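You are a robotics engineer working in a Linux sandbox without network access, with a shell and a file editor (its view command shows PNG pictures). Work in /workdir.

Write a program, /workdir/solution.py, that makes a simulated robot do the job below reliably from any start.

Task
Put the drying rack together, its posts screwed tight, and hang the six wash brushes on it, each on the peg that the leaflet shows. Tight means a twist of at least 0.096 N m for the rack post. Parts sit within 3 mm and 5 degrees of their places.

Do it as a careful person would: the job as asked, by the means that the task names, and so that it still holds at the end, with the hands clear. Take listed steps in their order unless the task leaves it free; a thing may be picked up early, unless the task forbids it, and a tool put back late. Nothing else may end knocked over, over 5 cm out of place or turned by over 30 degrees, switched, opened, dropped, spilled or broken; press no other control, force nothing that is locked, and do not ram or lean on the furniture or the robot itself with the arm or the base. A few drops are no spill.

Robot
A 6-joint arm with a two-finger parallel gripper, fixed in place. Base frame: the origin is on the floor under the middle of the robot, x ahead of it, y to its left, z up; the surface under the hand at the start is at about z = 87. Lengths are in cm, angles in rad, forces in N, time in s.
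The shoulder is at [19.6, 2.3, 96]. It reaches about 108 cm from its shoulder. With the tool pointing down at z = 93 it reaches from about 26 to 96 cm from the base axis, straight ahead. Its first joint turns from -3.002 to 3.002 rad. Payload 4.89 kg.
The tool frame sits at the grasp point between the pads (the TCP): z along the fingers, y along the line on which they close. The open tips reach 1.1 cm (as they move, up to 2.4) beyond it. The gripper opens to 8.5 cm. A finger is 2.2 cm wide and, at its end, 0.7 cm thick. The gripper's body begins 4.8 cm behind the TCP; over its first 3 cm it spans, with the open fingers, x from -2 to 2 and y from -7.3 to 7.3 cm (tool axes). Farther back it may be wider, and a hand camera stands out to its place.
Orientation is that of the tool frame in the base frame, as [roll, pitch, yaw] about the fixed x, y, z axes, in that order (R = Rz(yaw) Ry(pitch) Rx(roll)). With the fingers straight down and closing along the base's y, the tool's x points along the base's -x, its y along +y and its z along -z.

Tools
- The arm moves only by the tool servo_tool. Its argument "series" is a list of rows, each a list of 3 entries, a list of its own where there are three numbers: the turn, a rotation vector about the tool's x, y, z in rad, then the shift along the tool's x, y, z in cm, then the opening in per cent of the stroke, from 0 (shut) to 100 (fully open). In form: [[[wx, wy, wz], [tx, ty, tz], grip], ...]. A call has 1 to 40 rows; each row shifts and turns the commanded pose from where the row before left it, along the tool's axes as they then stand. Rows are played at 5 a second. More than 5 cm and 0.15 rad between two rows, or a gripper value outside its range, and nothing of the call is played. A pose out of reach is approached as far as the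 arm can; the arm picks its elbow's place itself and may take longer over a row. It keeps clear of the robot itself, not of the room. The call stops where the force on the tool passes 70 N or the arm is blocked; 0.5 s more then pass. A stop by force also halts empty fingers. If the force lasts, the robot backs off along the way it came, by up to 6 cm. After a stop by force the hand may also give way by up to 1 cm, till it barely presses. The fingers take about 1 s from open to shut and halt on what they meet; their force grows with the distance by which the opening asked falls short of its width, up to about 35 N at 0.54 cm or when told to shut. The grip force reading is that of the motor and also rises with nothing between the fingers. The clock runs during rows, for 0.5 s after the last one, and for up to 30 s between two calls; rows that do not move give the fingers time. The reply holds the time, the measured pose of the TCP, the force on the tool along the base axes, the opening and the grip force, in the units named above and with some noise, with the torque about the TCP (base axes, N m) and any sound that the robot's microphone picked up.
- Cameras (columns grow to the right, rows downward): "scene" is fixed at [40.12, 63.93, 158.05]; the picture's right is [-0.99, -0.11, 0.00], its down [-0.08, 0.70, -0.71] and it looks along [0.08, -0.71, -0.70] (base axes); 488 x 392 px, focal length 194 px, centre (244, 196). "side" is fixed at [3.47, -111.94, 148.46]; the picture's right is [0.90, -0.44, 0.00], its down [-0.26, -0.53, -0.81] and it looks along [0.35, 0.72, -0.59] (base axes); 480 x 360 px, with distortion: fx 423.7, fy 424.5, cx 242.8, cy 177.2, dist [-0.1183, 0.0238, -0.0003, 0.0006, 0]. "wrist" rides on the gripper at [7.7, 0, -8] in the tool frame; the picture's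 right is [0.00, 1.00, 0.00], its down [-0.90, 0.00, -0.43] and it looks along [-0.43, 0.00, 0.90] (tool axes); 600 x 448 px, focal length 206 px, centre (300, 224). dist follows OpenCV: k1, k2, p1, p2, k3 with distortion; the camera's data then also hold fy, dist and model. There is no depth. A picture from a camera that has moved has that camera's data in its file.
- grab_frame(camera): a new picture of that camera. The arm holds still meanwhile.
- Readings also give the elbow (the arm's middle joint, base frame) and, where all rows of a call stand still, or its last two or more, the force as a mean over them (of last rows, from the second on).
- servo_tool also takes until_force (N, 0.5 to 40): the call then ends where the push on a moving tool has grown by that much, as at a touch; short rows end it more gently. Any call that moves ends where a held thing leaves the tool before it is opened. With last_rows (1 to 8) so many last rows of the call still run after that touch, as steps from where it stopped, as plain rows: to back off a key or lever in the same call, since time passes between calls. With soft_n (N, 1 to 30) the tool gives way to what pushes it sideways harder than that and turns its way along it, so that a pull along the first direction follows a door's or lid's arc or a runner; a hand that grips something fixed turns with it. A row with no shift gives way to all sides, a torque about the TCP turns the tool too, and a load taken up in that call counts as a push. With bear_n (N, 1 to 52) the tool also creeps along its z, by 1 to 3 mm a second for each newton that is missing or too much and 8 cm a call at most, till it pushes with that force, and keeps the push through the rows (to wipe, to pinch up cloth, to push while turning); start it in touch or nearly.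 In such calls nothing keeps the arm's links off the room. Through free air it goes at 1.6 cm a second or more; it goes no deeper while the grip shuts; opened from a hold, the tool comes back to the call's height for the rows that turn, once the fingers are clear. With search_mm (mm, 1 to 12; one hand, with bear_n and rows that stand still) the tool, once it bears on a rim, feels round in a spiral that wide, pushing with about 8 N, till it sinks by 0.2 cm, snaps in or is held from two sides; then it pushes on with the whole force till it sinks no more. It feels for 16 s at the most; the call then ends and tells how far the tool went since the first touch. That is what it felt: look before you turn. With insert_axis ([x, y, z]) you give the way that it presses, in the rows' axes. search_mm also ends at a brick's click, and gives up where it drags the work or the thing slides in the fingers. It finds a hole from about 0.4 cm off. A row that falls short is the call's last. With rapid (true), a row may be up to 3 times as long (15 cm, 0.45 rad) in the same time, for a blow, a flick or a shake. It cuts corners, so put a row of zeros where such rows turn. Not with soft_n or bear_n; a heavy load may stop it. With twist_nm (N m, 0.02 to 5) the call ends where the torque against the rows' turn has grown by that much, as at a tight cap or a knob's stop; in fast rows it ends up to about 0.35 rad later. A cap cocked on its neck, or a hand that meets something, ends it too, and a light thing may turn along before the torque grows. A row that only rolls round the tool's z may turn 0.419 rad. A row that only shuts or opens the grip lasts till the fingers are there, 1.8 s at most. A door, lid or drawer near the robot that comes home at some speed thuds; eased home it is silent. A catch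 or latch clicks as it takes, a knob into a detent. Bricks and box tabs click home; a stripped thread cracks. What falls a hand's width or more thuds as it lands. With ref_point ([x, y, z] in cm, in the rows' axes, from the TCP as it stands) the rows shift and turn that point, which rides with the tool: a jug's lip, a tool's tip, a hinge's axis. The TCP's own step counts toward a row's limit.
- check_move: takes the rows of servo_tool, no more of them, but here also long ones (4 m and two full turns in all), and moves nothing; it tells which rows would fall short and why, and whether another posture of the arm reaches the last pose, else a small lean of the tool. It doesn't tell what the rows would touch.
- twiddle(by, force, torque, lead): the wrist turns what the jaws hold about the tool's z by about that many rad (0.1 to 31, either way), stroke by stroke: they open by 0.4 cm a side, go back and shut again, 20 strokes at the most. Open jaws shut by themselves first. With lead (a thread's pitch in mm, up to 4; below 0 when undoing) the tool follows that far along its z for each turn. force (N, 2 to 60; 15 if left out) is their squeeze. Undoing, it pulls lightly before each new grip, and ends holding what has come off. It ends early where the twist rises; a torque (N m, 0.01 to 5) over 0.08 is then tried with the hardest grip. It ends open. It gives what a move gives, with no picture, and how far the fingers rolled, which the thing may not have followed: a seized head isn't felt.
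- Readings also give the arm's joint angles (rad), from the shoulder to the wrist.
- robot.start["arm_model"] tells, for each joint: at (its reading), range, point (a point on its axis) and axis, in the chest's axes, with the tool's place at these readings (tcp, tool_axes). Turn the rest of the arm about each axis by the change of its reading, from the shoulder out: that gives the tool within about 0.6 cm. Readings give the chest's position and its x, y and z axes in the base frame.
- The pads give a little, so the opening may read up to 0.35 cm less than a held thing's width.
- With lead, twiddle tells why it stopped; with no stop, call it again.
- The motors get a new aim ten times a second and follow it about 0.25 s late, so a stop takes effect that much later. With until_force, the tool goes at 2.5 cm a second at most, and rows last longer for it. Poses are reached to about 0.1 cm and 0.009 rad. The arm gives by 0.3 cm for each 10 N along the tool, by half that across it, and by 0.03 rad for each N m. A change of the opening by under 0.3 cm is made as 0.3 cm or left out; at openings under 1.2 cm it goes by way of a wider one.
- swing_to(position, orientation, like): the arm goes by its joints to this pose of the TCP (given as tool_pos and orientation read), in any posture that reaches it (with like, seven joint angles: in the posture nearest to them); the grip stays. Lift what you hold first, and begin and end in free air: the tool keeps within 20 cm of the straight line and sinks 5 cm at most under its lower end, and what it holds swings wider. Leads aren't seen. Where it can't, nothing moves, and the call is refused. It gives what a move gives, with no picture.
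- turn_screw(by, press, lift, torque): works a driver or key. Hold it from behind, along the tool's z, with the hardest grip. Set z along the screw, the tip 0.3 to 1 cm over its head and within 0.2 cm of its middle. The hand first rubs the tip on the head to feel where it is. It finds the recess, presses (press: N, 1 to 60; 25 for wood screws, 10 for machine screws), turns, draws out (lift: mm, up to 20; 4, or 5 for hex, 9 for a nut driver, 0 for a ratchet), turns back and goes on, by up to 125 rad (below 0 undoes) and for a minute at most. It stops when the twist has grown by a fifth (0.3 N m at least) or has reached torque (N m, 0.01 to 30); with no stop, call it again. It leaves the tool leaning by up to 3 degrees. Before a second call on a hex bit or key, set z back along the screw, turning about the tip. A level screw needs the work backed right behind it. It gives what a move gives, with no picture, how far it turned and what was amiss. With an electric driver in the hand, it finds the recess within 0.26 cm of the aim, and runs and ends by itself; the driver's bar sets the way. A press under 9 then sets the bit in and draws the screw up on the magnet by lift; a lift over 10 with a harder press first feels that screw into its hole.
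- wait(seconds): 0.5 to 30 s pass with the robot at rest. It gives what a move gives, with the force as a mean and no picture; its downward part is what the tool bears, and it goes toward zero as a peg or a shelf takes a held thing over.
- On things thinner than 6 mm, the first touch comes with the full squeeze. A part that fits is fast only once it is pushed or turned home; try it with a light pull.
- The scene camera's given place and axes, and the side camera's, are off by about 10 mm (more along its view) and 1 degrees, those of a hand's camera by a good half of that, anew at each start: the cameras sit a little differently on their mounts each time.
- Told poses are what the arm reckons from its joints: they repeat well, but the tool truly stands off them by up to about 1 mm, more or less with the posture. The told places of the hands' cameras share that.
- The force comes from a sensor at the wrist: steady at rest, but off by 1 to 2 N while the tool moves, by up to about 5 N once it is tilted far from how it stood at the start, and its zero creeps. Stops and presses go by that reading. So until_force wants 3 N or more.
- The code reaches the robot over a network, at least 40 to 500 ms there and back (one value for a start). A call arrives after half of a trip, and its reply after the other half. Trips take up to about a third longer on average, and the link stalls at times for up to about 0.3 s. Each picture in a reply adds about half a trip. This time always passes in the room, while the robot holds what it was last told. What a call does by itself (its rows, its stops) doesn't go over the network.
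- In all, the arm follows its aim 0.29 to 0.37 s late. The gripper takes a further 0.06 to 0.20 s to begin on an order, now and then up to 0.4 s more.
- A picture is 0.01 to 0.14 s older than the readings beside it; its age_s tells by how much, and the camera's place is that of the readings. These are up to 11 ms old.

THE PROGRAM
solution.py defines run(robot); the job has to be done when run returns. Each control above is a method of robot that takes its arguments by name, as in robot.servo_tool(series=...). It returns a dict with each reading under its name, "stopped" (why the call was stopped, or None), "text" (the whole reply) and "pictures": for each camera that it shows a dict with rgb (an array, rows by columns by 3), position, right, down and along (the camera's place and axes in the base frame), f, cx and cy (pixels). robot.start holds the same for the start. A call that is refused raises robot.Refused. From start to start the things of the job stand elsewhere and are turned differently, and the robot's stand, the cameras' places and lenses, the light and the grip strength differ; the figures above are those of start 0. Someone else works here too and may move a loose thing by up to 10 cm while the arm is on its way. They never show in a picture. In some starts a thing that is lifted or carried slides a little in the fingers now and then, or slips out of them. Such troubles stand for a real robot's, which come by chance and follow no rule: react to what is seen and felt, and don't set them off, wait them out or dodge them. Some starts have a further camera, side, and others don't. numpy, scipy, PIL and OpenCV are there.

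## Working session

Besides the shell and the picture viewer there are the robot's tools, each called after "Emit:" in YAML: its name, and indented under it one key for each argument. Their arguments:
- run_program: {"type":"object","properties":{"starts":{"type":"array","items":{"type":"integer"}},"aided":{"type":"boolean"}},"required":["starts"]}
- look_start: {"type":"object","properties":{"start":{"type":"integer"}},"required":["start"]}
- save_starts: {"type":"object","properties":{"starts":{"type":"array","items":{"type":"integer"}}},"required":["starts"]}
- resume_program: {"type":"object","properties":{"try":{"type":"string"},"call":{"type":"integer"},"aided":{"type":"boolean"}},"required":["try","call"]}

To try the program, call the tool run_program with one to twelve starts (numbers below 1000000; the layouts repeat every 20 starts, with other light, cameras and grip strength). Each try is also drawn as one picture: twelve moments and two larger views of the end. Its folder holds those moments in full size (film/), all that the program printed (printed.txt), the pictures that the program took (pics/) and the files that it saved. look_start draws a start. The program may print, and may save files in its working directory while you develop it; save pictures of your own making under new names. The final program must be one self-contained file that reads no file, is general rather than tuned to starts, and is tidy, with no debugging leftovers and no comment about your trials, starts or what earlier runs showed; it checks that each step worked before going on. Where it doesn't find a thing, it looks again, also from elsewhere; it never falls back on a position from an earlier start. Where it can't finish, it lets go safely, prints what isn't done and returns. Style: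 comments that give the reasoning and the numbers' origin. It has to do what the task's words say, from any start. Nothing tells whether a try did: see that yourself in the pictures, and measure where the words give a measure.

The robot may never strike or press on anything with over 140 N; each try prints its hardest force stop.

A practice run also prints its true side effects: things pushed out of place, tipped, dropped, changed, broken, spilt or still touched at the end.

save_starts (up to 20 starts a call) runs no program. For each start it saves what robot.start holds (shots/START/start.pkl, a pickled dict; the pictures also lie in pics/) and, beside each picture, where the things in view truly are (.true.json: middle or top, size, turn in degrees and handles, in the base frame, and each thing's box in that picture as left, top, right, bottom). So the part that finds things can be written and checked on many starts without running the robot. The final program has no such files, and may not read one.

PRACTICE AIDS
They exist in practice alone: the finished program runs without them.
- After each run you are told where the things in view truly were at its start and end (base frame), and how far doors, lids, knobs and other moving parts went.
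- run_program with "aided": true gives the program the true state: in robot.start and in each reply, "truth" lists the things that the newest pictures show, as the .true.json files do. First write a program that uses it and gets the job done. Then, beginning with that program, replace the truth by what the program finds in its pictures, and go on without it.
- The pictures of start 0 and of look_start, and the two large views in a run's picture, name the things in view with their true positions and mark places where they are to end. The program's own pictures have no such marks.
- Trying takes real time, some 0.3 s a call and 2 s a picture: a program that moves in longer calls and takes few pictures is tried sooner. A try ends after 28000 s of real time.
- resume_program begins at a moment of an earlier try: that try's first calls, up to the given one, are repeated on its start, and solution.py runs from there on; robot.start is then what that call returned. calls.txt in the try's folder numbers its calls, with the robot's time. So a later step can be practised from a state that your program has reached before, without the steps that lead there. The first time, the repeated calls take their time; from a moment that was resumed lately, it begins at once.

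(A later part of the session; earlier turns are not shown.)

```bash
cd /workdir && cat src/g_job.py
```

```text
# ---------------------------------------------------------------------------------------------
# Handling: taking a thing, bringing it to its seat, and letting go.
# ---------------------------------------------------------------------------------------------
class Handler(Bench):
    """A berth is a list of poses that a thing is to go through, the last being its seat."""

    def drawn_back(self, T, distance):
        """The pose drawn back along the fingers. Where the arm is too short for that, the hand leans."""
        back = T @ shift(z=-distance)
        for away in (0.0, 0.1, 0.2):
            leaning = pose(back[:3, 3]) @ self.outward(back[:3, 3], away) @ pose(turn=back[:3, :3])
            q = self.arm.chain.joints(leaning)
            if q is not None and q[2] > 0.4:
                break
        return leaning

    def free_grips(self, thing, T, grips):
        """The grips that the hand can take on a thing at T; tight ones come last."""
        grips = [grip for grip in grips if (T @ grip.T)[2, 2] < -0.6]  # from above, within 53 degrees
        rooms = {width: self.room(thing, width=width, loaded=False) for width in {grip.opening for grip in grips}}
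        gaps = [min(rooms[grip.opening].gap(T @ grip.T, self.drawn_back(T @ grip.T, grip.clear)), 0.4)
                for grip in grips]
        return [grips[k] for k in np.argsort(np.negative(gaps), kind="stable") if gaps[k] > 0.12]

    def rough_grips(self, thing):
        """Grips from above, all along a flat thing, however it lies."""
        part, frame, grips = thing.part, level(0, 0, self.table, heading(thing.T)), []
        places = part.edges.place
        for along, deep in itertools.product(part.middle[0] + 1.9 * np.array([0, 1, -1, 2, -2, 3, -3]), (True, False)):
            piece = apply(inv(frame) @ thing.T, places[np.abs(places[:, 0] - along) < 1.1])  # what the pads cover
            if np.abs(along - part.middle[0]) < np.ptp(places[:, 0]) / 2 - 0.8:
                (x, y, z), (_, width, height) = (piece.min(0) + piece.max(0)) / 2, np.ptp(piece, axis=0)
                tips = (x, y, max(z - 0.25 - deep * min(height / 2, 1.0), 0.13))
                grips += [Grip(tips, width, round(width + 1.2, 1), lean, flip, frame=inv(thing.T) @ frame, rough=True)
                          for lean in (*LEANS, 0.7, -0.7) for flip in FLIPS]
        return grips

    def berth_for(self, thing, grip, hold, berths, reserve=0.0):
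        """The first of the berths at which the hand has room to bring the thing and to draw back."""
        room = self.room(thing, width=grip.opening, loaded=False)
        room.reserve = reserve
        for k, berth in enumerate(berths):
            hands = [T @ hold for T in berth]
            if room.gap(*hands, self.drawn_back(hands[-1], grip.clear)) > reserve:
                return k
        return None

    def serving(self, thing, grips, berths):
        """The grips that serve at a berth; first those that leave play for a slide in the fingers."""
        return (grip for reserve in (0.1, 0.02) for grip in grips
                if self.berth_for(thing, grip, grip.T, berths, reserve) is not None)

    def approach(self, T, grips):
        """Bring the open hand before a thing at T, for the first of these grips that a way leads to."""
        for grip in grips:
            if abs(self.arm.width - grip.opening) > 0.25:
                self.arm.fingers(grip.opening)
            way = self.way_to(self.drawn_back(T @ grip.T, grip.clear))
            if way:
                self.arm.go(*way)
                return grip
        return None

    def take(self, thing, berths, grips=None):
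        """Grip a thing, if possible in a way that serves at a berth, after a last close look."""
        name, free = thing.part.name, self.free_grips(thing, thing.T, grips or thing.part.grips)
        rough = self.free_grips(thing, thing.T, self.rough_grips(thing)) if thing in self.flat else []
        choice = [grip for kind in (self.serving(thing, free, berths), free, rough)
                  for grip in sorted(kind, key=thing.tried.count)]
        choice.sort(key=lambda grip: sum(norm(grip.place - place) < 1.1 for place in thing.missed))
        grip = self.approach(thing.T, choice)
        if grip is None:
            thing.lost = True
            self.drag_clear(thing)
            raise Trouble("the fingers can't get at the %s as it lay" % name)
        thing.tried.append(grip)  # a further try takes another grip, and so has another view
        found = self.measure(thing, thing.T, [self.snap()], IN_PLANE)
        if not found.good:
            thing.lost = True
            raise Trouble("the %s is not where it was" % name)
        self.settle(thing, found.T)
        at = thing.T @ grip.T
        thing.missed.append(grip.place)
        if self.room(thing, width=grip.opening).gap(at) < 0.05:
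            raise Trouble("the %s lies too close to something for this grip" % name)
        thing.lost, thing.tight = True, False  # until it is in the hand: a failed grip may shift it
        self.arm.go(self.drawn_back(at, grip.clear - 1.0), stride=1.0)
        if self.arm.feel(at, 6.0, stride=0.5) and apart(self.arm.T, at) > 0.3:
            raise Trouble("the fingers met something %.1f cm before the %s" % (apart(self.arm.T, at), name))
        self.shut_hand(thing, grip)

    def drag_clear(self, thing):
        """Draw a lying thing sideways, away from what it lies against, with the finger tips resting
        on it. A post rolls under them and goes half as far, so they start as far back as they can."""
        part, along = thing.part, thing.T[:3, np.argmax(thing.part.size)]
        if thing is self.base or abs(along[2]) > 0.5:
            return
        top = apply(thing.T, part.edges.place)[:, 2].max() + tip_reach(self.arm.fingers(1.4))
        room, side = self.room(thing), unit(np.cross(along, Z))
        away = max((side, -side), key=lambda way: room.distances(
            frame_points(part.blocks(pose(1.5 * way) @ thing.T)))[1:].min())
        for back, flip in itertools.product((0.7, 0.0), FLIPS):
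            at = pose(np.r_[thing.middle[:2], top] - back * away) @ hand_turn(bearing(away) + flip)
            drag = pose((1.8 + 2 * back) * away)
            way = room.gap(at, drag @ at) > -0.05 and self.way_to(raised(at, 1.5))
            if way:
                self.arm.go(*way)
                self.arm.feel(raised(at, self.table + tip_reach(1.4) - top), 4.0)
                pressed = raised(self.arm.T, -0.15)
                self.arm.play(self.arm.route([pressed, drag @ pressed], stride=0.15), settle=3)
                return self.lift(3.0)

    def shut_hand(self, thing, grip):
        width = self.arm.fingers(grip.shut)
        if grip.rough and width > 0.3:
            grip.width = width
        if abs(width - grip.width) > 0.35:
            self.arm.fingers(grip.opening)
            raise Trouble("the fingers shut to %.1f cm on the %s" % (width, thing.part.name))
        self.held, self.grip, self.hold = thing, grip, inv(thing.T) @ self.arm.T
        thing.lost, thing.seat, thing.missed = False, None, []

    def lift(self, height):
        self.arm.go(raised(self.arm.aim, height), stride=0.7)

    def lift_off(self, height):
        """Lift the held thing off its place. It can slide in the fingers and stay behind, on its pin
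        or among its neighbours, so before it is carried it is looked at, and lifted by what it lacks."""
        def lowest():
            return apply(self.held.T, self.held.part.edges.place)[:, 2].min()

        wanted = lowest() + height
        self.lift(height)
        for _ in range(0 if self.grip.rough else 3):
            self.regard_held(self.snap())
            if lowest() > wanted - 0.5:
                break
            self.lift(wanted - lowest())

    def hold_lost(self):
        """Whether the held thing is gone. The pads' give makes a held thing read up to 0.35 cm narrower."""
        return self.arm.emptied or self.arm.width < self.grip.width - 0.35

    def open_hand(self):
        self.held.T, self.held.lost, self.held = self.arm.T @ inv(self.hold), True, None
        self.arm.fingers(self.grip.opening)

    def let_go(self):
        self.open_hand()
        self.arm.go(self.drawn_back(self.arm.aim, self.grip.clear), stride=1.0)

    def regard_held(self, view):
        """See how the thing sits in the fingers: it can slide along the pads and turn between them.
        So near the camera a long slide is beyond one fit's reach, and is tried step by step downward."""
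        if self.hold_lost():
            raise Trouble("it slipped out of the fingers")
        T, pads = view.hand @ inv(self.hold), self.hold @ shift(z=1.5)
        guesses = [(T, (0.15, 0.06, 0.05, 0.006, 0.015, 0.01))]
        guesses += [(raised(T, -drop), (0.25, 0.08, 0.3, 0.01, 0.025, 0.02)) for drop in np.arange(0.2, 3, 0.5)]
        guesses += [(T, (far, 0.1, far, 0.015, 0.2 * far, 0.02)) for far in (0.5, 1.2, 2.5)]
        found = self.follow(self.held, [view], guesses, pads)
        if not found.good:  # its heavy end may have swung down
            guesses += [(raised(T @ pads @ spin(Y, angle) @ inv(pads), -drop), (0.4, 0.2, 0.4, 0.04, 0.08, 0.04))
                        for angle in (0.15, -0.15, 0.3, -0.3, 0.45, -0.45) for drop in (0.0, 0.5)]
            found = self.follow(self.held, [view], guesses, pads)
        if found.score < 0.4:
            name = self.held.part.name
            self.set_down()
            raise Trouble("the %s can't be made out in the fingers" % name)
        self.held.T, self.hold = found.T, inv(found.T) @ view.hand

    def regard_host(self, host, views):
        """See where the base or the rail is now. True if it is seen."""
        base, rail = self.base, self.rail
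        if host is base:
            found = self.follow(base, views, [(base.T, (far, 0, 0, 0.08 * far)) for far in (0.08, 0.3, 1.0)])
            if found.good:
                self.settle(base, found.T)
            return found.good
        # The whole rack tells where its rail is, even if the fingers hide that. The rail itself
        # tells how far the brushes have tipped it: it can go the whole way at one touch.
        rack = self.measure(base, base.T, views, (0.2, 0.2, 0.1, 0.004, 0.004, 0.01), RAIL_SEAT)
        guesses = [(rack.T @ rail.seat, (0.03, 0.03, 0.02, 0.02, 0.001, 0.002))]
        guesses += [(rack.T @ tipped_seat(tip), (0.03, 0.06, 0.12, 0.02, 0.001, 0.002))
                    for tip in np.linspace(0, RAIL_PLAY, 3)]
        found = self.follow(rail, views, guesses, SHOULDER_FRONT)
        if rack.good or found.good:
            rail.T = found.T
            rail.seat = tipped_seat(np.clip(step_between(rack.T @ RAIL_SEAT, found.T)[3], 0, RAIL_PLAY))
        return rack.good or found.good

    def bring(self, thing, host, seats, stand_offs, lift, low_over=None, **pace):
        """Bring a thing to the last stand-off before one of its seats on the host, and return that
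        seat. At each stand-off one view shows both the thing and the host, so that the errors of
        the camera and of the arm cancel."""
        def berths():
            return [[host.T @ shift(*offset) @ seat for offset in [*stand_offs, (0, 0, 0)]] for seat in seats]

        if not self.held:
            self.take(thing, berths())
            self.lift_off(lift)
        k = None if self.grip.rough else self.berth_for(thing, self.grip, self.hold, berths())
        if k is None:
            self.set_down(lambda T: any(self.serving(thing, self.free_grips(thing, T, thing.part.grips), berths())))
            raise Trouble("the %s has to be taken another way" % thing.part.name)
        if low_over is not None and (self.arm.T @ inv(self.hold))[2, 3] < self.table + 6:
            # Carry it low over the table, and raise it only in front of the rack.
            via = self.base.T @ low_over @ self.hold
            if self.room().gap(via) > 0.5 and self.way_to(via):
                self.travel(via)
        last = len(stand_offs) - 1
        for stage in [*range(last + 1), last, last]:
            self.travel(berths()[k][stage] @ self.hold, **pace)
            view = self.snap()
            self.regard_held(view)
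            if not self.regard_host(host, [view]):
                self.base.lost = True
                raise Trouble("the %s is not where it was" % host.part.name)
            error = step_between(berths()[k][stage], thing.T)
            if stage == last and norm(error[:3]) < 0.25 and norm(error[3:]) < 0.03:
                break
        self.arm.go(berths()[k][last] @ self.hold, stride=0.5)
        # The arm's least turn, 0.009 rad, moves a post's foot by 0.13 cm: make up for it by a shift.
        for _ in range(2):
            error = np.array(stand_offs[last]) - self.offset(host, seats[k])
            if norm(error) > 0.07:
                self.arm.go(pose(host.T[:3, :3] @ error) @ self.arm.aim)
        return seats[k]

    def offset(self, host, seat):
        """Where the held thing is, from its seat, in the host's axes."""
        return (inv(host.T) @ self.arm.T @ inv(self.hold))[:3, 3] - seat[:3, 3]

    def lower(self, seat, enough):
        """Lower the held thing onto its seat on the base, by feel. If it stops higher than `enough`
        it bears on a rim: then rub it round in small circles till it drops in, or take it up again."""
        start, high = self.arm.aim, self.offset(self.base, seat)[2]
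        bottom = raised(start, -high - 0.5)
        for radius in (0.0, 0.2, 0.35, 0.5):  # friction takes 0.1 cm off each
            if radius:
                pressed = raised(start, self.arm.T[2, 3] - start[2, 3] - 0.17)  # the arm gives this much at 5 N
                self.arm.play([shift(x, y) @ pressed for x, y in circle(0, 0, radius)[::2]] + [pressed])
            self.arm.feel(bottom, 9.0, stride=0.2)
            high = self.offset(self.base, seat)[2]
            if high < enough:
                return
        self.arm.go(start, stride=0.5)
        raise Trouble("the %s stopped %.1f cm over its seat" % (self.held.part.name, high))

    def set_down(self, serves=lambda T: True):
        """Lay the held thing on a free patch of table, if possible in a pose that serves."""
        part, rough, room = self.held.part, self.grip.rough, self.room(width=self.grip.opening)
        poses = [level(x, y, 0, yaw + np.pi / 2) @ pose(-apply(rest, part.middle) * (1, 1, 0)) @ rest
                 for rest in (part.rests[0], np.eye(4)) for y in (-13, -17, -10, -20)
                 for x in (0, -5, 5, -10, 10) for yaw in ROUND]
        # Other people's things lie to the right of the patch where the parts were laid out.
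        poses = [self.desk @ T for T in poses if apply(T, part.edges.place)[:, 0].max() < 13.5]
        rolled = spin(X, np.arctan2(*self.held.T[2, 1:3]) if rough else 0.0)  # the fingers stay upright
        hands = [(T, room.grounded(T @ rolled @ self.hold, self.table + 0.1)) for T in poses]
        roomy = [(T, hand) for T, hand in hands if hand[2, 2] < -0.6
< truncated lines 263-349 >
... self.settle(self.base, T)
        fine = all(thing.seat is not None or thing.lost or len(grips(thing)) > 3 for thing in (*self.dishes, self.rail))
        for thing, seat in zip((*self.dishes, *self.posts, self.rail), (*DISH_SEATS, *POST_SEATS, RAIL_SEAT)):
            thing.T = T @ seat
        fine = fine and all(brush.lost or any(self.serving(brush, grips(brush), [[self.rail.T @ seat]]))
                            for brush, seat in zip(self.brushes, BRUSH_SEATS))
        for thing, place in zip(self.things, places):
            thing.T = place
        return fine

    def best_stand(self, sliding):
        """The nearest place for the base where it faces the front, leaves room for the fingers
        round the other things, and has its studs in reach. If it is to slide, the way must be free."""
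        now, room = inv(self.desk) @ self.base.T, self.room(self.base, loaded=False)

        def gap(T):
            return room.distances(frame_points(BASE.blocks(self.desk @ T)[:1]))[3:].min()

        def cost(T):
            return (apart(T, now) + 10 * abs(np.sin(heading(T) - heading(now)))
                    + 20 * max(self.shortfall(self.desk @ T) + 0.6, 0) + 6 * max(2.2 - gap(T), 0))

        # The leaflet may stand askew by a quarter: the more to a side, the more to the front.
        stands = [level(x, y, 0, yaw) for x in np.arange(-10, 11.0) for y in np.arange(-14, 0.1, 0.5)
                  for yaw in np.arange(-6, 7) * 0.1 if y <= -0.25 * abs(x) - 12.2 * abs(yaw) - 0.4]
        least = min(0.7, gap(now)) - 0.1
        for T in sorted(stands, key=cost):
            between = [now @ nudge(step_between(now, T) * s) for s in np.linspace(0, 1, 8)[1:-1]] if sliding else []
            if gap(T) > 0.7 and all(gap(step) > least for step in between) and self.workable(self.desk @ T):
                return self.desk @ T
        return self.desk

    def turn_base(self):
        """The brushes can't be hung from the leaflet's side, so the recesses must face the front."""
        base = self.base
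        self.know(base)
        if not self.held and base.T[2, 3] < self.table + 0.35 and base.T[:3, 1] @ self.desk[:3, 1] > 0.94:
            return
        goal = self.best_stand(False)
        if not self.held:
            self.take(base, [[raised(goal, CARRY), goal]])
        # It is turned in front of its place, clear of the leaflet, the way round that the wrist
        # allows. It can tip in the fingers, so it is looked at, and levelled, stage by stage.
        start, (x, y, _) = self.on_table(self.arm.T @ inv(self.hold)), apply(self.desk, (0, -7.5, 0))
        yaws = [heading(T @ inv(self.hold)) for T in self.arm.way(start @ self.hold, goal @ self.hold, swing=1.1)]
        for T in [start, *(level(x, y, self.table, yaw) for yaw in [heading(start), *yaws]), goal]:
            for _ in range(2):
                self.arm.go(raised(T, CARRY) @ self.hold, stride=1.0, swing=0.08)
                self.regard_held(self.snap())
                if lean(base.T) < 0.04:
                    break
        self.arm.go(raised(goal, CARRY) @ self.hold, stride=1.0)
        self.arm.feel(raised(goal, -0.6) @ self.hold, 12.0)  # the base weighs 10 N
        self.leave_base()

    def draw_base(self):
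        """Slide the base, with its dishes, nearer if a stud is out of reach."""
        base = self.base
        for _ in range(3):
            if self.held:
                self.leave_base()
            self.know(base)
            if self.shortfall(base.T) < 0.5 or any(post.tight for post in self.posts):
                return
            goal = self.best_stand(True)
            if self.shortfall(goal) > self.shortfall(base.T) - 0.5:
                return
            self.take(base, [[goal]], FILLED_BASE_GRIPS)
            self.arm.feel(goal @ self.hold, 30.0, stride=0.5)
            self.leave_base()

    def leave_base(self):
        base = self.base
        self.let_go()
        self.settle(base, self.on_table(base.T))
        if not self.regard_host(base, self.look(base.middle, 20, (0, 0.8, -0.8))):
            base.lost = True
            raise Trouble("the base is not where it was put")

    # The parts, in the leaflet's order.

    def put_dish(self, k):
        dish, seat = self.dishes[k], DISH_SEATS[k]
        self.know(dish)
        if self.seated(dish, seat):
            return
        seats = sorted((seat, seat @ spin(Z, np.pi)), key=lambda T: -(self.base.T @ T)[:3, 0] @ dish.T[:3, 0])
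        # Over its recess the dish hides that recess's ends, so the first look is from in front of it.
        self.lower(self.bring(dish, self.base, seats, [(0, -4.5, 2.0), (0, 0, 1.6)], 2.0), 0.3)
        self.let_go()
        self.confirm(dish, seat, [self.snap()])

    def put_post(self, k):
        post, seat = self.posts[k], POST_SEATS[k]
        self.know(post)
        if post.tight and self.seated(post, seat):
            return
        # Before it is screwed, the post rests 0.45 cm over its seat; on top of the stud, 1.25 cm.
        if self.held or POST.astray(post.T, self.base.T @ raised(seat, 0.3)) > 1.2:
            seats = [seat @ spin(Z, turn - np.pi / 2) for turn in ROUND]
            # It is carried 5.7 cm over the table: should it slide by 2 cm, it still clears pins and studs.
            # And it goes at 4 cm a second, as a post that lands at over 10 falls over.
            self.lower(self.bring(post, self.base, seats, [(-1.5, 0, 3.7), (0, 0, 2.2)], 4.5, stride=0.8), 0.85)
            if lean(self.arm.T @ DOWN) > 0.04:
                self.let_go()
                raise Trouble("the post stands on its stud, and has to be taken from above")
        else:
            self.take(post, [], POST.grips[:len(ROUND)])
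        self.screw(post, self.base.T @ seat)
        views = self.look(apply(post.T, (0, 0, 10)), 24, (0.5, -0.5, 0, 1.0, -1.0), -0.6)
        self.confirm(post, seat, views, (0.4, 0, 0, 0))

    def screw(self, post, stud):
        """Centre the hand over the stud, and turn the post that it holds there until it is tight."""
        post.T, post.lost, self.held = stud, True, None
        self.arm.fingers(2.8)
        self.arm.go(level(*stud[:2, 3], self.arm.aim[2, 3], heading(self.arm.aim)) @ DOWN, stride=0.5)
        for _ in range(2):  # the thread has four turns of 1 mm, and a call rolls three
            self.arm.adopt(self.robot.twiddle(by=31, force=25, torque=TWIST, lead=1.0))
            post.tight = "torque asked" in self.arm.stopped
            if post.tight:
                break
        self.arm.fingers(3.6)
        self.arm.go(self.drawn_back(self.arm.aim, stud[2, 3] + POST_TOP + 3.8 - self.arm.aim[2, 3]), stride=1.0)
        if not post.tight:
            raise Trouble("the post does not come tight")

    def put_rail(self):
        rail, seat = self.rail, RAIL_SEAT
        self.know(rail)
        if self.seated(rail, seat):
            return
        self.bring(rail, self.base, [seat], [(0, -4.0, 2.8), (0, 0, 2.8)], 2.0, shift(0, -11, 2.5))
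        self.lower(seat, 0.3)
        # The holes' play lets the brushes tip the rail by up to 5 degrees, unless it already bears
        # on the pins from behind. So draw it forward by that play, 0.13 cm, before letting go.
        here, forward = self.arm.T, pose(-0.15 * self.base.T[:3, 1])
        self.arm.go(raised(here, 0.25), forward @ raised(here, 0.25), forward @ raised(here, 0.03), stride=0.1)
        self.let_go()
        self.confirm(rail, seat, [self.snap()])

    def hang_brush(self, k):
        brush, rail, seat = self.brushes[k], self.rail, BRUSH_SEATS[k]
        hung = raised(seat, -EYE_PLAY)
        self.know(brush)
        if brush.seat is not None:
            return
        if not self.held and apart(brush.T, rail.T @ hung) < 1.7:  # somewhere along its peg
            return self.square_brush(brush, hung, self.face_brush(brush, hung), 0.3)
        self.bring(brush, rail, [seat], [(0, -3.6, 0), (0, -2.5, 0)], 2.0, level(PEGS[k] / 2, -7.0, 3.0, np.pi / 2))
        start = self.arm.aim
        self.arm.feel(pose(-self.offset(rail, seat)[1] * rail.T[:3, 1]) @ start, 3.0, stride=0.2)
        if self.offset(rail, seat)[1] < -0.3:
            self.arm.go(start, stride=0.5)
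            raise Trouble("the %s met the peg's knob" % brush.part.name)
        self.arm.go(raised(self.arm.aim, 0.07 - EYE_PLAY), stride=0.1)
        self.let_go()
        self.square_brush(brush, hung, self.grip, 0.2)

    def check_brush(self, k):
        """A brush that slips from the fingers can strike those that hang, so each gets a second look."""
        self.brushes[k].seat = None
        self.hang_brush(k)

    def face_brush(self, brush, seat):
        """Bring the open hand before a brush on its peg, and return the grip that it is ready for."""
        place = self.rail.T @ seat
        grip = self.approach(place, self.serving(brush, brush.part.grips, [[place]]))
        if grip is None:
            raise Trouble("the hand can't get before the %s" % brush.part.name)
        return grip

    def regard_hung(self, brush, seat):
        """By how much a brush on its peg has slid to the front, and turned. As the peg fixes its
        height, a view from just before it tells these to 0.1 cm and 0.025 rad."""
        view = self.snap()
        self.settle(brush, self.rail.T @ seat)
        self.regard_host(self.rail, [view])
        place, doubts = self.rail.T @ seat, [(0.05, 0.06, 0.4, 0.1, 0.04, 0.02), (0.08, 0.08, 1.2, 0.3, 0.1, 0.04)]
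        near, far = (self.measure(brush, place, [view], doubt, np.eye(4)) for doubt in doubts)
        found = far if far.score > near.score + 0.05 else near
        brush.T, brush.lost = found.T, not found.good
        if brush.lost:
            raise Trouble("the %s is not seen on its peg" % brush.part.name)
        return apply(inv(place) @ found.T, (-3, 0, 0))[2], step_between(place, found.T)[3]

    def square_brush(self, brush, seat, grip, slack):
        """If the brush before the hand has slid or turned on its peg, take it again, which turns it
        square, and move it most of the way back: the measure has its error, too."""
        slid, turned = self.regard_hung(brush, seat)
        if lean(self.rail.T) > 0.04:  # about half of the task's 5 degrees
            self.level_rail()
            grip = self.face_brush(brush, seat)
            slid, turned = self.regard_hung(brush, seat)
        if abs(slid) > slack or abs(turned) > 0.07:
            here, there = (self.rail.T @ seat @ shift(z=share * slid) @ grip.T for share in (1.0, 0.2))
            self.arm.go(here, stride=0.7)
            self.shut_hand(brush, grip)
            self.arm.go(raised(here, 0.25), raised(there, 0.25), raised(there, 0.07), stride=0.1)
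            self.let_go()
            slid, turned = self.regard_hung(brush, seat)
        if abs(slid) > 0.35 or abs(turned) > 0.09:
            raise Trouble("the %s does not hang square" % brush.part.name)
        brush.seat = RAIL_SEAT @ seat

    def level_rail(self):
        """With each touch of a brush the rail creeps back on the posts, and tips. Its lower edge is
        then hindmost, so a nudge from behind, with the side of the fingers, rights it."""
        tips, back = tip_reach(self.arm.fingers(1.4)), self.base.T[:3, 1]
        for x, side, tilt in itertools.product((0, -3.8, 3.8), (-np.pi / 2, np.pi / 2), (0, 0.3, -0.3)):
            edge = self.base.T @ RAIL_SEAT @ shift(x, RAIL_HALF + 1.1, -0.4)  # a finger is 2.2 cm wide
            at = edge @ spin(Y, tilt) @ hand_turn(side) @ shift(z=-tips)
            behind = pose(1.5 * back) @ at
            way = self.room(self.rail).gap(at) > 0.5 and self.way_to(behind)
            if way:
                self.arm.go(*way)
                self.arm.feel(pose(-0.25 * back) @ at, 3.0, stride=0.1)
                self.arm.go(behind, stride=1.0)
                self.rail.T, self.rail.seat = self.base.T @ RAIL_SEAT, RAIL_SEAT
                return

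    def inspect(self):
        """Look the rack over from two sides, with the hand well clear of it. What is not seen in
        its place is to be done again. The brushes hide the posts, but the rail vouches for those."""
        target = apply(self.base.T, (0, 0, 11))
        front = self.from_front(target)
        views = [view for side in (0.45, -0.45)
                 for view in self.look(target, 27, front + side * np.array([1, 0.5, 1.6, 0]), -0.6)]
        self.regard_host(self.base, views)
        for thing in self.things:
            if thing.seat is not None and not (thing in self.posts and self.rail.seat is not None):
                fits = [self.measure(thing, thing.T, [view], (0.3, 0.2, 0.03, 0.03)) for view in views]
                there = [found.good and thing.part.astray(found.T, thing.T) < 0.8 for found in fits if found.count > 60]
                if there and not any(there):
                    thing.seat, thing.lost = None, True

    def attempt(self, name, step, *details):
        """Try a step until it works. Each try begins with what is known by then."""
        for count in range(10):
            try:
                if count:
                    self.recover()
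                if count % 4 == 3:
                    self.empty_hand()  # to take the thing afresh, in another way
                step(*details)
                return True
            except (Trouble, self.robot.Refused, ValueError) as trouble:  # the last: a fit with nothing to go by
                print("%s: %s" % (name, trouble))
                if isinstance(trouble, Missing):
                    break
        return False

    def assemble(self):
        """Go through the leaflet's steps. Only a brush can be left out without harm to the rest."""
        frame = [("turn the base", self.turn_base), ("left dish", self.put_dish, 0), ("right dish", self.put_dish, 1),
                 ("draw the base near", self.draw_base), ("right post", self.put_post, 1),
                 ("left post", self.put_post, 0), ("rail", self.put_rail)]
        brushes = [(part.name, self.hang_brush, k) for k, part in enumerate(BRUSHES)]
        for step in frame + brushes + [(name, self.check_brush, k) for name, _, k in brushes[::-1]]:
            if not self.attempt(*step):
                self.attempt("let go", self.empty_hand)
                if step in frame:
                    return

    def work(self):
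        parts = [*self.dishes, *self.posts, self.rail, *self.brushes]
        if self.attempt("find the desk", self.find_desk) and self.attempt("survey", self.survey):
            for _ in range(3):
                self.assemble()
                self.attempt("inspect", self.inspect)
                if all(thing.seat is not None for thing in parts):
                    break
        missing = [thing.part.name for thing in parts if thing.seat is None]
        print("Not in place: %s." % ", ".join(missing) if missing else "The rack is built, and the brushes hang on it.")


def run(robot):
    Job(robot).work()
```

```bash
cd /workdir && cat src/f_bench.py
```

```text
# ---------------------------------------------------------------------------------------------
# The bench: what is known to be where, how to get about, and how to look for things.
# ---------------------------------------------------------------------------------------------
# A doubt of a pose is four numbers: sideways and up in cm, tilt and turn in rad. One view tells
# little about depth, so a thing whose height is known is fitted in its plane only.
IN_PLANE = (0.4, 0.0, 0.0, 0.04)
TABLE = 87.0  # the height that the task gives; a touch finds it exactly


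def raised(T, height):
    return shift(z=height) @ T


class Thing:
    def __init__(self, part):
        self.part = part
        self.T = None  # where it was last seen
        self.lost = True  # it isn't known to be there now
        self.seat = None  # its pose in the base's axes, once it is seen in its place
        self.tight = False  # of a post: the twist was felt
        self.tried = []  # the grips that have been tried on it
        self.missed = []  # the places on it where the fingers have failed since it was last held

    @property
    def middle(self):
        return apply(self.T, self.part.middle)


class Bench:
    def __init__(self, robot):
        self.robot, self.arm = robot, Arm(robot)
        self.lens = None
        self.base, self.rail, self.holder = Thing(BASE), Thing(RAIL), Thing(HOLDER)
        self.dishes, self.posts = [Thing(DISH), Thing(DISH)], [Thing(POST), Thing(POST)]
        self.brushes = [Thing(part) for part in BRUSHES]
        self.things = [self.base, *self.posts, self.holder, *self.dishes, self.rail, *self.brushes]
        self.flat = [*self.dishes, self.rail, *self.brushes]  # these are long in x, and can land on edge
        self.held = self.grip = self.hold = None  # the thing in the hand, and the tool in its axes
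        self.rest_bars = {}
        self.forget_desk()

    def forget_desk(self):
        """Until the desk is found, the whole table counts as filled to the leaflet's height, 26.5 cm."""
        self.desk, self.base.lost = shift(z=TABLE), True
        self.fixtures = [block((-200, -200, -50), (200, 200, 27.5), self.desk)]

    @property
    def table(self):
        return self.desk[2, 3]

    def on_table(self, T):
        return level(*T[:2, 3], self.table, heading(T))

    def inward(self, place):
        """The heading from a place to the arm's foot: the camera's easiest side."""
        return bearing(self.arm.chain.foot[:2] - place[:2])

    def outward(self, place, angle):
        """The turn that leans the fingers at a place away from the foot, and so brings the wrist nearer."""
        return spin(apply(spin(Z, self.inward(place)), Y), angle)

    def from_front(self, place):
        """The side, counted from the inward one, that is the desk's front."""
        return wrap(heading(self.desk) - np.pi / 2 - self.inward(place))

    # Getting about.

    def blocks(self, *without):
        return [one for thing in self.things if thing.T is not None and thing not in without
                for one in thing.part.blocks(thing.T)]

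    def room(self, *without, width=None, loaded=True):
        """The room without some things; leaving out the base leaves out what sits on it."""
        if self.base in without:
            without += tuple(thing for thing in self.things if thing.seat is not None)
        load = frame_points(self.held.part.blocks(inv(self.hold))) if self.held and loaded else None
        blocks = self.fixtures + sum(self.rest_bars.values(), []) + self.blocks(self.held, *without)
        return Room(self.arm, blocks, load, width)

    def way_to(self, goal):
        foot = self.arm.chain.foot
        middle = bearing(goal[:3, 3] + self.arm.aim[:3, 3] - 2 * foot)
        # Stations: before the base and its left end, at an easy reach, and before either end of the way.
        stations = [*apply(self.desk, [(0, -12, 0), (-12, -8, 0)])[:, :2],
                    foot[:2] + 50 * np.array([np.cos(middle), np.sin(middle)]),
                    *(T[:2, 3] - 12 * self.desk[:2, 1] for T in (self.arm.aim, goal))]
        return self.room().path(self.arm.aim, goal, self.table + np.array([6, 8, 11, 15, 20, 25, 31]), stations)

    def travel(self, goal, **pace):
        way = self.way_to(goal)
        if way is None:
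            raise Trouble("no clear way leads to %s" % np.round(goal[:3, 3]))
        self.arm.go(*way, **pace)

    # Looking.

    def snap(self):
        picture = self.robot.grab_frame(camera="wrist")["pictures"]["wrist"]
        if self.lens is None:
            self.lens = Lens(inv(self.arm.T) @ told_camera(picture))
        # The picture's axes are given more finely than the tool's angles.
        hand = pose(self.arm.T[:3, 3], (told_camera(picture) @ inv(self.lens.told))[:3, :3])
        if self.held:
            self.held.T = hand @ inv(self.hold)
        return View(picture, hand, self.arm.width, self.lens)

    def view_from(self, goal):
        """A view from this pose, or from as near to it as an empty hand gets. None if no way leads there."""
        way = self.way_to(goal)
        if way is None:
            return None
        try:
            self.arm.go(*way)
        except Trouble:
            if self.held:
                raise
        return self.snap()

    def look(self, target, distance, sides, tilt=0.0, most=1):
        """Views of a place from the first `most` of these sides that the arm can get to. The
        sides count from the inward one; where the arm is too short, the hand leans outward."""
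        views, inward = [], self.inward(target)
        for side in sides:
            room = self.room()
            turns = (self.outward(target, away) @ hand_turn(inward + side, tilt) for away in (0.0, 0.2, 0.4, 0.6))
            poses = (gaze(self.lens.mount, target, turn, distance) for turn in turns)
            taken = (self.view_from(T) for T in poses if room.gap(T, raised(T, -2)) > 2.0)
            views += itertools.islice(filter(None, taken), 1)
            if len(views) == most:
                break
        return views

    def measure(self, thing, T, views, doubt, pivot=None):
        """Fit a thing near T. The doubt holds about its middle, or, as six numbers, in the axes
        of a given pivot. The posts and the rail, once seated, count as part of the base."""
        part = thing.part
        if pivot is None:
            pivot, doubt = pose(part.middle, T[:3, :3].T), np.array(doubt)[[0, 0, 1, 2, 2, 3]]
        places = {other: other.T for other in self.things if not other.lost or other is self.base}
        places.update({other: T @ other.seat for other in self.things if thing is self.base and other.seat is not None})
        places[thing] = T
        joined = [other for other in (*self.posts, self.rail) if thing is self.base and other.seat is not None]
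        pairs = []
        for piece in [thing] + joined:
            edges = Edges(moved(inv(T @ pivot) @ places[piece], piece.part.edges.table))
            screens = sum((other.part.blocks(place) for other, place in places.items() if other is not piece), [])
            pairs += [(edges, view.behind(screens)) for view in views]
        found = fit(pairs, T @ pivot, doubt)
        found.T = found.T @ inv(pivot)
        paint = apply(found.T, part.paint)
        agree = [one for _, view in pairs[:len(views)]
                 for one in part.likeness(tone(view.colours(paint)) - view.wood)[view.shows(paint)]]
        found.likeness = np.sum(agree) / max(len(agree), 4)
        return found

    def follow(self, thing, views, guesses, pivot=None):
        """Fit a thing from pairs of a pose and a doubt, the likeliest first. A later one counts only if it
        fits clearly better: the fits of a thing that stood still differ by up to 0.07, or a few points."""
        best = None
        for T, doubt in guesses:
            found = self.measure(thing, T, views, doubt, pivot)
            if best is None or (found.score > best.score + 0.08 and found.hits > best.hits + 6):
                best = found
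        return best

    def settle(self, thing, T):
        """Note where a thing is. What sits on the base goes with it, and a brush that lies at
        the rest's height tells where the rest's bars are."""
        thing.T, thing.lost = T, False
        for other in self.things:
            if thing is self.base and other.seat is not None:
                other.T = T @ other.seat
        if thing in self.brushes and lean(T) < 0.03 and abs(T[2, 3] - self.table - ON_REST) < 0.15:
            self.rest_bars.setdefault(thing, [block(low, high, T) for low, high in REST_BARS])

    def plausible(self, thing, T):
        """On the desk, not one of the leaflet's drawings, and not in the place of its twin."""
        middle = apply(T, thing.part.middle)
        x, y, _ = apply(inv(self.desk), middle)
        if thing.part is POST:  # it can lean on the leaflet
            y = apply(inv(self.desk) @ T, POST.paint)[:, 1].min()
        twins = [other for other in self.things if other.part is thing.part and other is not thing and not other.lost]
        return (-55 < x < 35 and -35 < y < (5.5 if abs(x) < 18 else 28)
                and all(norm((twin.middle - middle)[:2]) > 1.7 for twin in twins))

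    def spot(self, thing, views, centre, half, rests, doubt=IN_PLANE):
        """The fits that a search of these views leads to, best first. A rest of None is upright."""
        fits = []
        for rest in rests:
            if rest is None:
                places = search_standing(0.99, self.table + 4, self.table + 16, views, centre, half)
                guesses = [shift(x, y, self.table + HOLDER_TOP) for x, y in places]
            else:
                guesses = search_lying(thing.part, raised(rest, self.table), views, centre, half)
            guesses = [T for T in guesses if self.plausible(thing, T)][:6]
            fits += [self.measure(thing, T, views, doubt) for T in guesses]
        return sorted((found for found in fits if self.plausible(thing, found.T)), key=lambda found: -found.merit)

    # Finding the desk, and the camera's true place.

    def sight_base(self, view, centre, half):
        """The base as one view shows it, while the camera's place is still in doubt."""
        guesses = search_lying(BASE, shift(z=self.table), [view], centre, half)[:4]
        fits = []
        for T in guesses + [self.base.T] * (not self.base.lost):
            T = self.measure(self.base, T, [view], (1.2, 2.0, 0.015, 0.03)).T
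            fits.append(self.measure(self.base, T, [view], (0.1, 0.1, 0.1, 0.01, 0.01, 0.01), np.eye(4)))
        return max([found for found in fits if found.count > 200], key=lambda found: found.merit, default=Fit(None))

    def sweep(self, direction):
        """A view outward from 50 cm off the foot, high over whatever stands on the table."""
        place = self.arm.chain.foot * (1, 1, 0) + (50 * np.cos(direction), 50 * np.sin(direction), self.table + 31)
        return self.view_from(pose(place) @ hand_turn(direction + np.pi, -0.35))

    def find_desk(self):
        foot = self.arm.chain.foot
        swing = PAST_MAST - self.arm.reply["joint angles"][0]
        if swing > 0:  # with its elbow caught behind the mast, the arm can't rise
            self.arm.go(pose(foot) @ spin(Z, swing) @ pose(-foot) @ self.arm.T)
        first = bearing(self.arm.T[:3, 3] - foot)
        self.base.lost = True
        for swing in (0.0, 0.5, -0.5, 1.0, -1.0, 1.5, -1.5, 2.0, -2.0):
            view = self.sweep(first + swing)
            if view is None:
                continue
            eye, along = view.camera[:3, 3], view.camera[:3, 2]
            found = self.sight_base(view, eye + along * (self.table - eye[2]) / along[2], 45)
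            if found.merit > 0.45:
                view = self.sweep(bearing(found.T[:3, 3] - foot)) or view
                found = self.sight_base(view, found.T[:3, 3], 20)
            if found.merit > 0.55:
                break
        else:
            raise Trouble("the rack's base is nowhere to be seen")
        self.set_desk(self.on_table(found.T))
        self.calibrate_camera()

    def set_desk(self, T):
        """The desk's axes are those of the base as first found, at T, with y away from the robot.
        Box in the table, the wall and the leaflet, which leans back at 53 degrees from just behind
        the base. Until the survey, all to the left of the base counts as high as a post."""
        self.settle(self.base, T)
        self.desk = desk = T if apply(inv(T), self.arm.chain.foot)[1] < 0 else T @ spin(Z, np.pi)
        self.fixtures = [block((-200, -32, -50), (200, 40, 0), desk), block((-200, 28, 0), (200, 60, 100), desk),
                         block((-27, 0, -20), (27, 36, 0), desk @ shift(y=6) @ spin(X, np.radians(53))),
                         block((-55, -14, 0), (-16, 30, 20.5), desk)]

    def calibrate_camera(self):
        """Sight the base from several sides, tilts and distances; from afar first, as the
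        camera's error may put the base 3 cm from where it seems to be."""
        base, views = self.base, []
        for distance, tilt, sides, most in ((32, 0.0, (0, 1.6, -1.6, 0.9, -0.9), 3), (28, 0.45, (0.3, -0.8, 1.2), 1),
                                            (18, 0.0, (-1.2, 1.2, 0, 2.0, -2.0), 2), (18, 0.45, (0.8, -0.5, 0), 1),
                                            (20, -0.25, (0, 0.8, -0.8), 1)):
            new = self.look(base.middle - 3 * self.desk[:3, 1], distance, sides, tilt, most)
            sightings = [(view, self.sight_base(view, base.middle, 16)) for view in new]
            sightings = self.sight_again(views, 0.4) + [pair for pair in sightings if pair[1].merit > 0.55]
            views = [view for view, _ in sightings]
            if len(sightings) >= 2:
                last = sightings[-1][1].T
                self.settle(base, calibrate(self.lens, level(*last[:2, 3], base.T[2, 3], heading(last)), sightings)[0])
                self.desk = raised(self.desk, base.T[2, 3] - self.table)
        self.lens.doubt_px = 4
        sightings = self.sight_again(views, 0.2)
        T, agreeing = calibrate(self.lens, base.T, sightings) if len(sightings) >= 5 else (None, 0)
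        if agreeing < 5:
            self.lens = Lens(self.lens.told)
            self.sweep(bearing(self.arm.T[:3, 3] - self.arm.chain.foot))  # back up over everything, to begin anew
            self.forget_desk()
            raise Trouble("only %d views of the base agree" % agreeing)
        self.set_desk(T)
        # The views leave the height in doubt by 0.2 cm, and with it the camera's own; a touch doesn't.
        self.set_desk(calibrate(self.lens, raised(T, self.touch_base()), sightings, 0.01)[0])

    def sight_again(self, views, doubt):
        fits = [fit([(BASE.edges, view)], self.base.T, np.repeat([doubt, doubt / 40], 3)) for view in views]
        return [(view, found) for view, found in zip(views, fits) if found.merit > 0.55]

    def touch_base(self):
        """How much higher than it looks a light touch finds the base's top, between the studs."""
        tips = tip_reach(self.arm.fingers(1.4))
        place = apply(self.base.T, (0, STUDS[0][1], BASE_TOP + tips))
        room, poses = self.room(), (pose(place) @ hand_turn(self.inward(place) + side) for side in ROUND)
        at = next((T for T in poses if room.gap(raised(T, 1.5), raised(T, 4)) > 1.0), None)
        if at is None:
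            return 0.0
        self.travel(raised(at, 1.5))
        touched = self.arm.feel(raised(at, -0.8), 4.0, stride=0.15)
        higher = self.arm.T[2, 3] - at[2, 3]
        self.arm.go(raised(at, 4))
        if not touched or higher > 0.7:
            raise Trouble("the base's top is not felt where it is seen")
        return higher

    # Finding the things.

    def overview(self, side=0.0):
        """Views of the desk's middle and of its left, from 40 cm and from the front."""
        views = []
        for place, swing in (((-2, -10, 0), 0.0), ((-26, -8, 0), 0.0), ((-18, -6, 0), -1.0)):
            target = apply(self.desk, place)
            front = self.from_front(target) + swing + side
            views += self.look(target, 40, (front, front + 0.5, front - 0.5, 0.0))
        return views

    def review(self, views, centre, half):
        """Check the loose things that these views show, and search them for those that are missing."""
        loose = [thing for thing in self.things if thing.seat is None and thing not in (self.base, self.held)]
        for thing in loose:
            if not thing.lost:
                found = self.measure(thing, thing.T, views, IN_PLANE)
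                thing.lost = found.count > 100 and not found.good
        for thing in loose:
            if thing.lost:
                rest = None if thing in self.posts else shift(z=ON_REST) if thing in self.brushes else np.eye(4)
                fits = self.spot(thing, views, centre, half, [rest])
                if fits and fits[0].merit > 0.52:
                    self.settle(thing, fits[0].T)

    def survey(self):
        self.review(self.overview(), apply(self.desk, (-12, -8, 0)), 36)
        for post in self.posts:
            if post.lost:
                self.find(post)
        # Behind the posts, 6 cm or more from them, stands a jar that is 18 cm high.
        behind = max(apply(inv(self.desk), post.middle)[1] for post in self.posts) + 5.0
        self.fixtures[-1] = block((-55, behind, 0), (-22, 30, 18.2), self.desk)
        for twins in (self.dishes, self.posts):
            twins.sort(key=lambda thing: np.inf if thing.lost else thing.middle @ self.desk[:3, 0])

    def find(self, thing):
        """Look for a thing that may not be where it was: first round there, then all over the desk."""
        part, last = thing.part, thing.T
        rests = [raised(rest, z) for rest in part.rests for z in (0.0, 1.3)] + [None] * (part is POST)
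        for attempt in range(4):
            round_there = attempt % 2 == 0 and last is not None
            if round_there:
                centre, half = np.r_[thing.middle[:2], self.table], 22
                views = self.look(centre, 34, np.array([0.8, -0.8, 0, 0.4, -0.4]) + 0.3 * attempt, -0.1, 2)
            else:
                centre, half = apply(self.desk, (-10, -5, 0)), 42
                views = self.overview(0.35 * (attempt - 1))
            if not views:
                continue
            fits = []
            if last is not None:
                fits = [self.follow(thing, views, [(last, (far, far, 0.1 * far, 0.1 * far)) for far in (0.5, 1.2)])]
            if all(found.merit < 0.58 for found in fits):
                fits += self.spot(thing, views, centre, half, rests, (0.6, 0.8, 0.1, 0.05))
            if all(found.merit < 0.58 for found in fits) and part is POST and round_there:
                leaning = [T for T in search_leaning(views, centre, 14) if self.plausible(thing, T)]
                fits += [self.end_for_end(thing, T, views) for T in leaning[:3]]
            guesses = [found.T for found in sorted(fits, key=lambda found: -found.merit) if found.merit > 0.2]
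            for _ in range(2):
                if not guesses:
                    break
                thing.T = guesses[0]
                near = [norm(apply(T, part.middle) - thing.middle) < 6 for T in guesses]
                tilt = -0.25 if thing.middle[2] < self.table + 5 else -0.5
                close = self.look(thing.middle, 22, (0.8, -0.8, 0, 1.6, -1.6), tilt, 2) or views
                found = self.tumbled(thing, list(itertools.compress(guesses, near))[:3], views, close)
                if found.merit > 0.5:
                    self.settle(thing, self.levelled(thing, found, close).T)
                    return self.review(views, centre, half)
                guesses = [T for T, tried in zip(guesses, near) if not tried]
            thing.T = last
        raise Missing("the %s is nowhere to be seen" % part.name)

    def tumbled(self, thing, guesses, views, close):
        """Fit a thing that may have fallen on or against something: as guessed, and unless that
        fits well, also rolled and pitched."""
        best, middle = Fit(None), pose(thing.part.middle)
        for pitch, roll in itertools.product((0, 0.3, -0.3), (0, 0.5, -0.5, 1.0, -1.0)):
            for T in guesses:
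                start = T @ middle @ spin(Y, pitch) @ spin(X, roll) @ inv(middle)
                found = self.measure(thing, start, views + close, (0.5, 0.8, 0.2, 0.05))
                found = self.measure(thing, found.T, close, (0.2, 0.2, 0.05, 0.02))
                if found.merit > best.merit + 0.03:
                    best = found
            if best.merit > 0.62 or thing not in self.flat:
                break
        if thing.part is POST and best.T is not None and lean(best.T) > 0.15:
            best = self.measure(thing, self.end_for_end(thing, best.T, views + close).T, close, (0.2, 0.2, 0.05, 0.02))
        return best

    def end_for_end(self, post, T, views):
        """A fallen post's flanks fit anywhere along it, and either way round: its pin and its foot decide."""
        def merit(found):
            ends = rate([(POST_ENDS, view) for view in views], found.T)
            return found.score + ends.hits / max(ends.count, 1)

        starts = (post_pose(apply(T, POST.middle), way * T[:3, 2]) @ shift(z=along - POST.middle[2])
                  for way in (1, -1) for along in np.arange(-3.6, 3.7, 0.4))
        return max((self.measure(post, start, views, (0.2, 0.2, 0.05, 0.02)) for start in starts), key=merit)

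    def levelled(self, thing, found, views):
        """The same fit with the thing lying flat or standing upright, unless that fits worse."""
        if thing is self.base and found.T[2, 3] < self.table + 0.35:  # on a dish it would be 0.65 higher
            return Fit(self.on_table(found.T))
        middle = pose(apply(found.T, thing.part.middle))
        for rest in [np.eye(4), *thing.part.rests]:
            up = found.T[:3, :3] @ rest[2, :3]
            if up[2] > 0.97:
                T = middle @ spin(unit(np.cross(up, Z)), np.arccos(min(up[2], 1))) @ inv(middle) @ found.T
                flat = self.measure(thing, T, views, (0.15, 0.15, 0.0, 0.02))
                if flat.merit > found.merit - 0.03:
                    return flat
        return found
```

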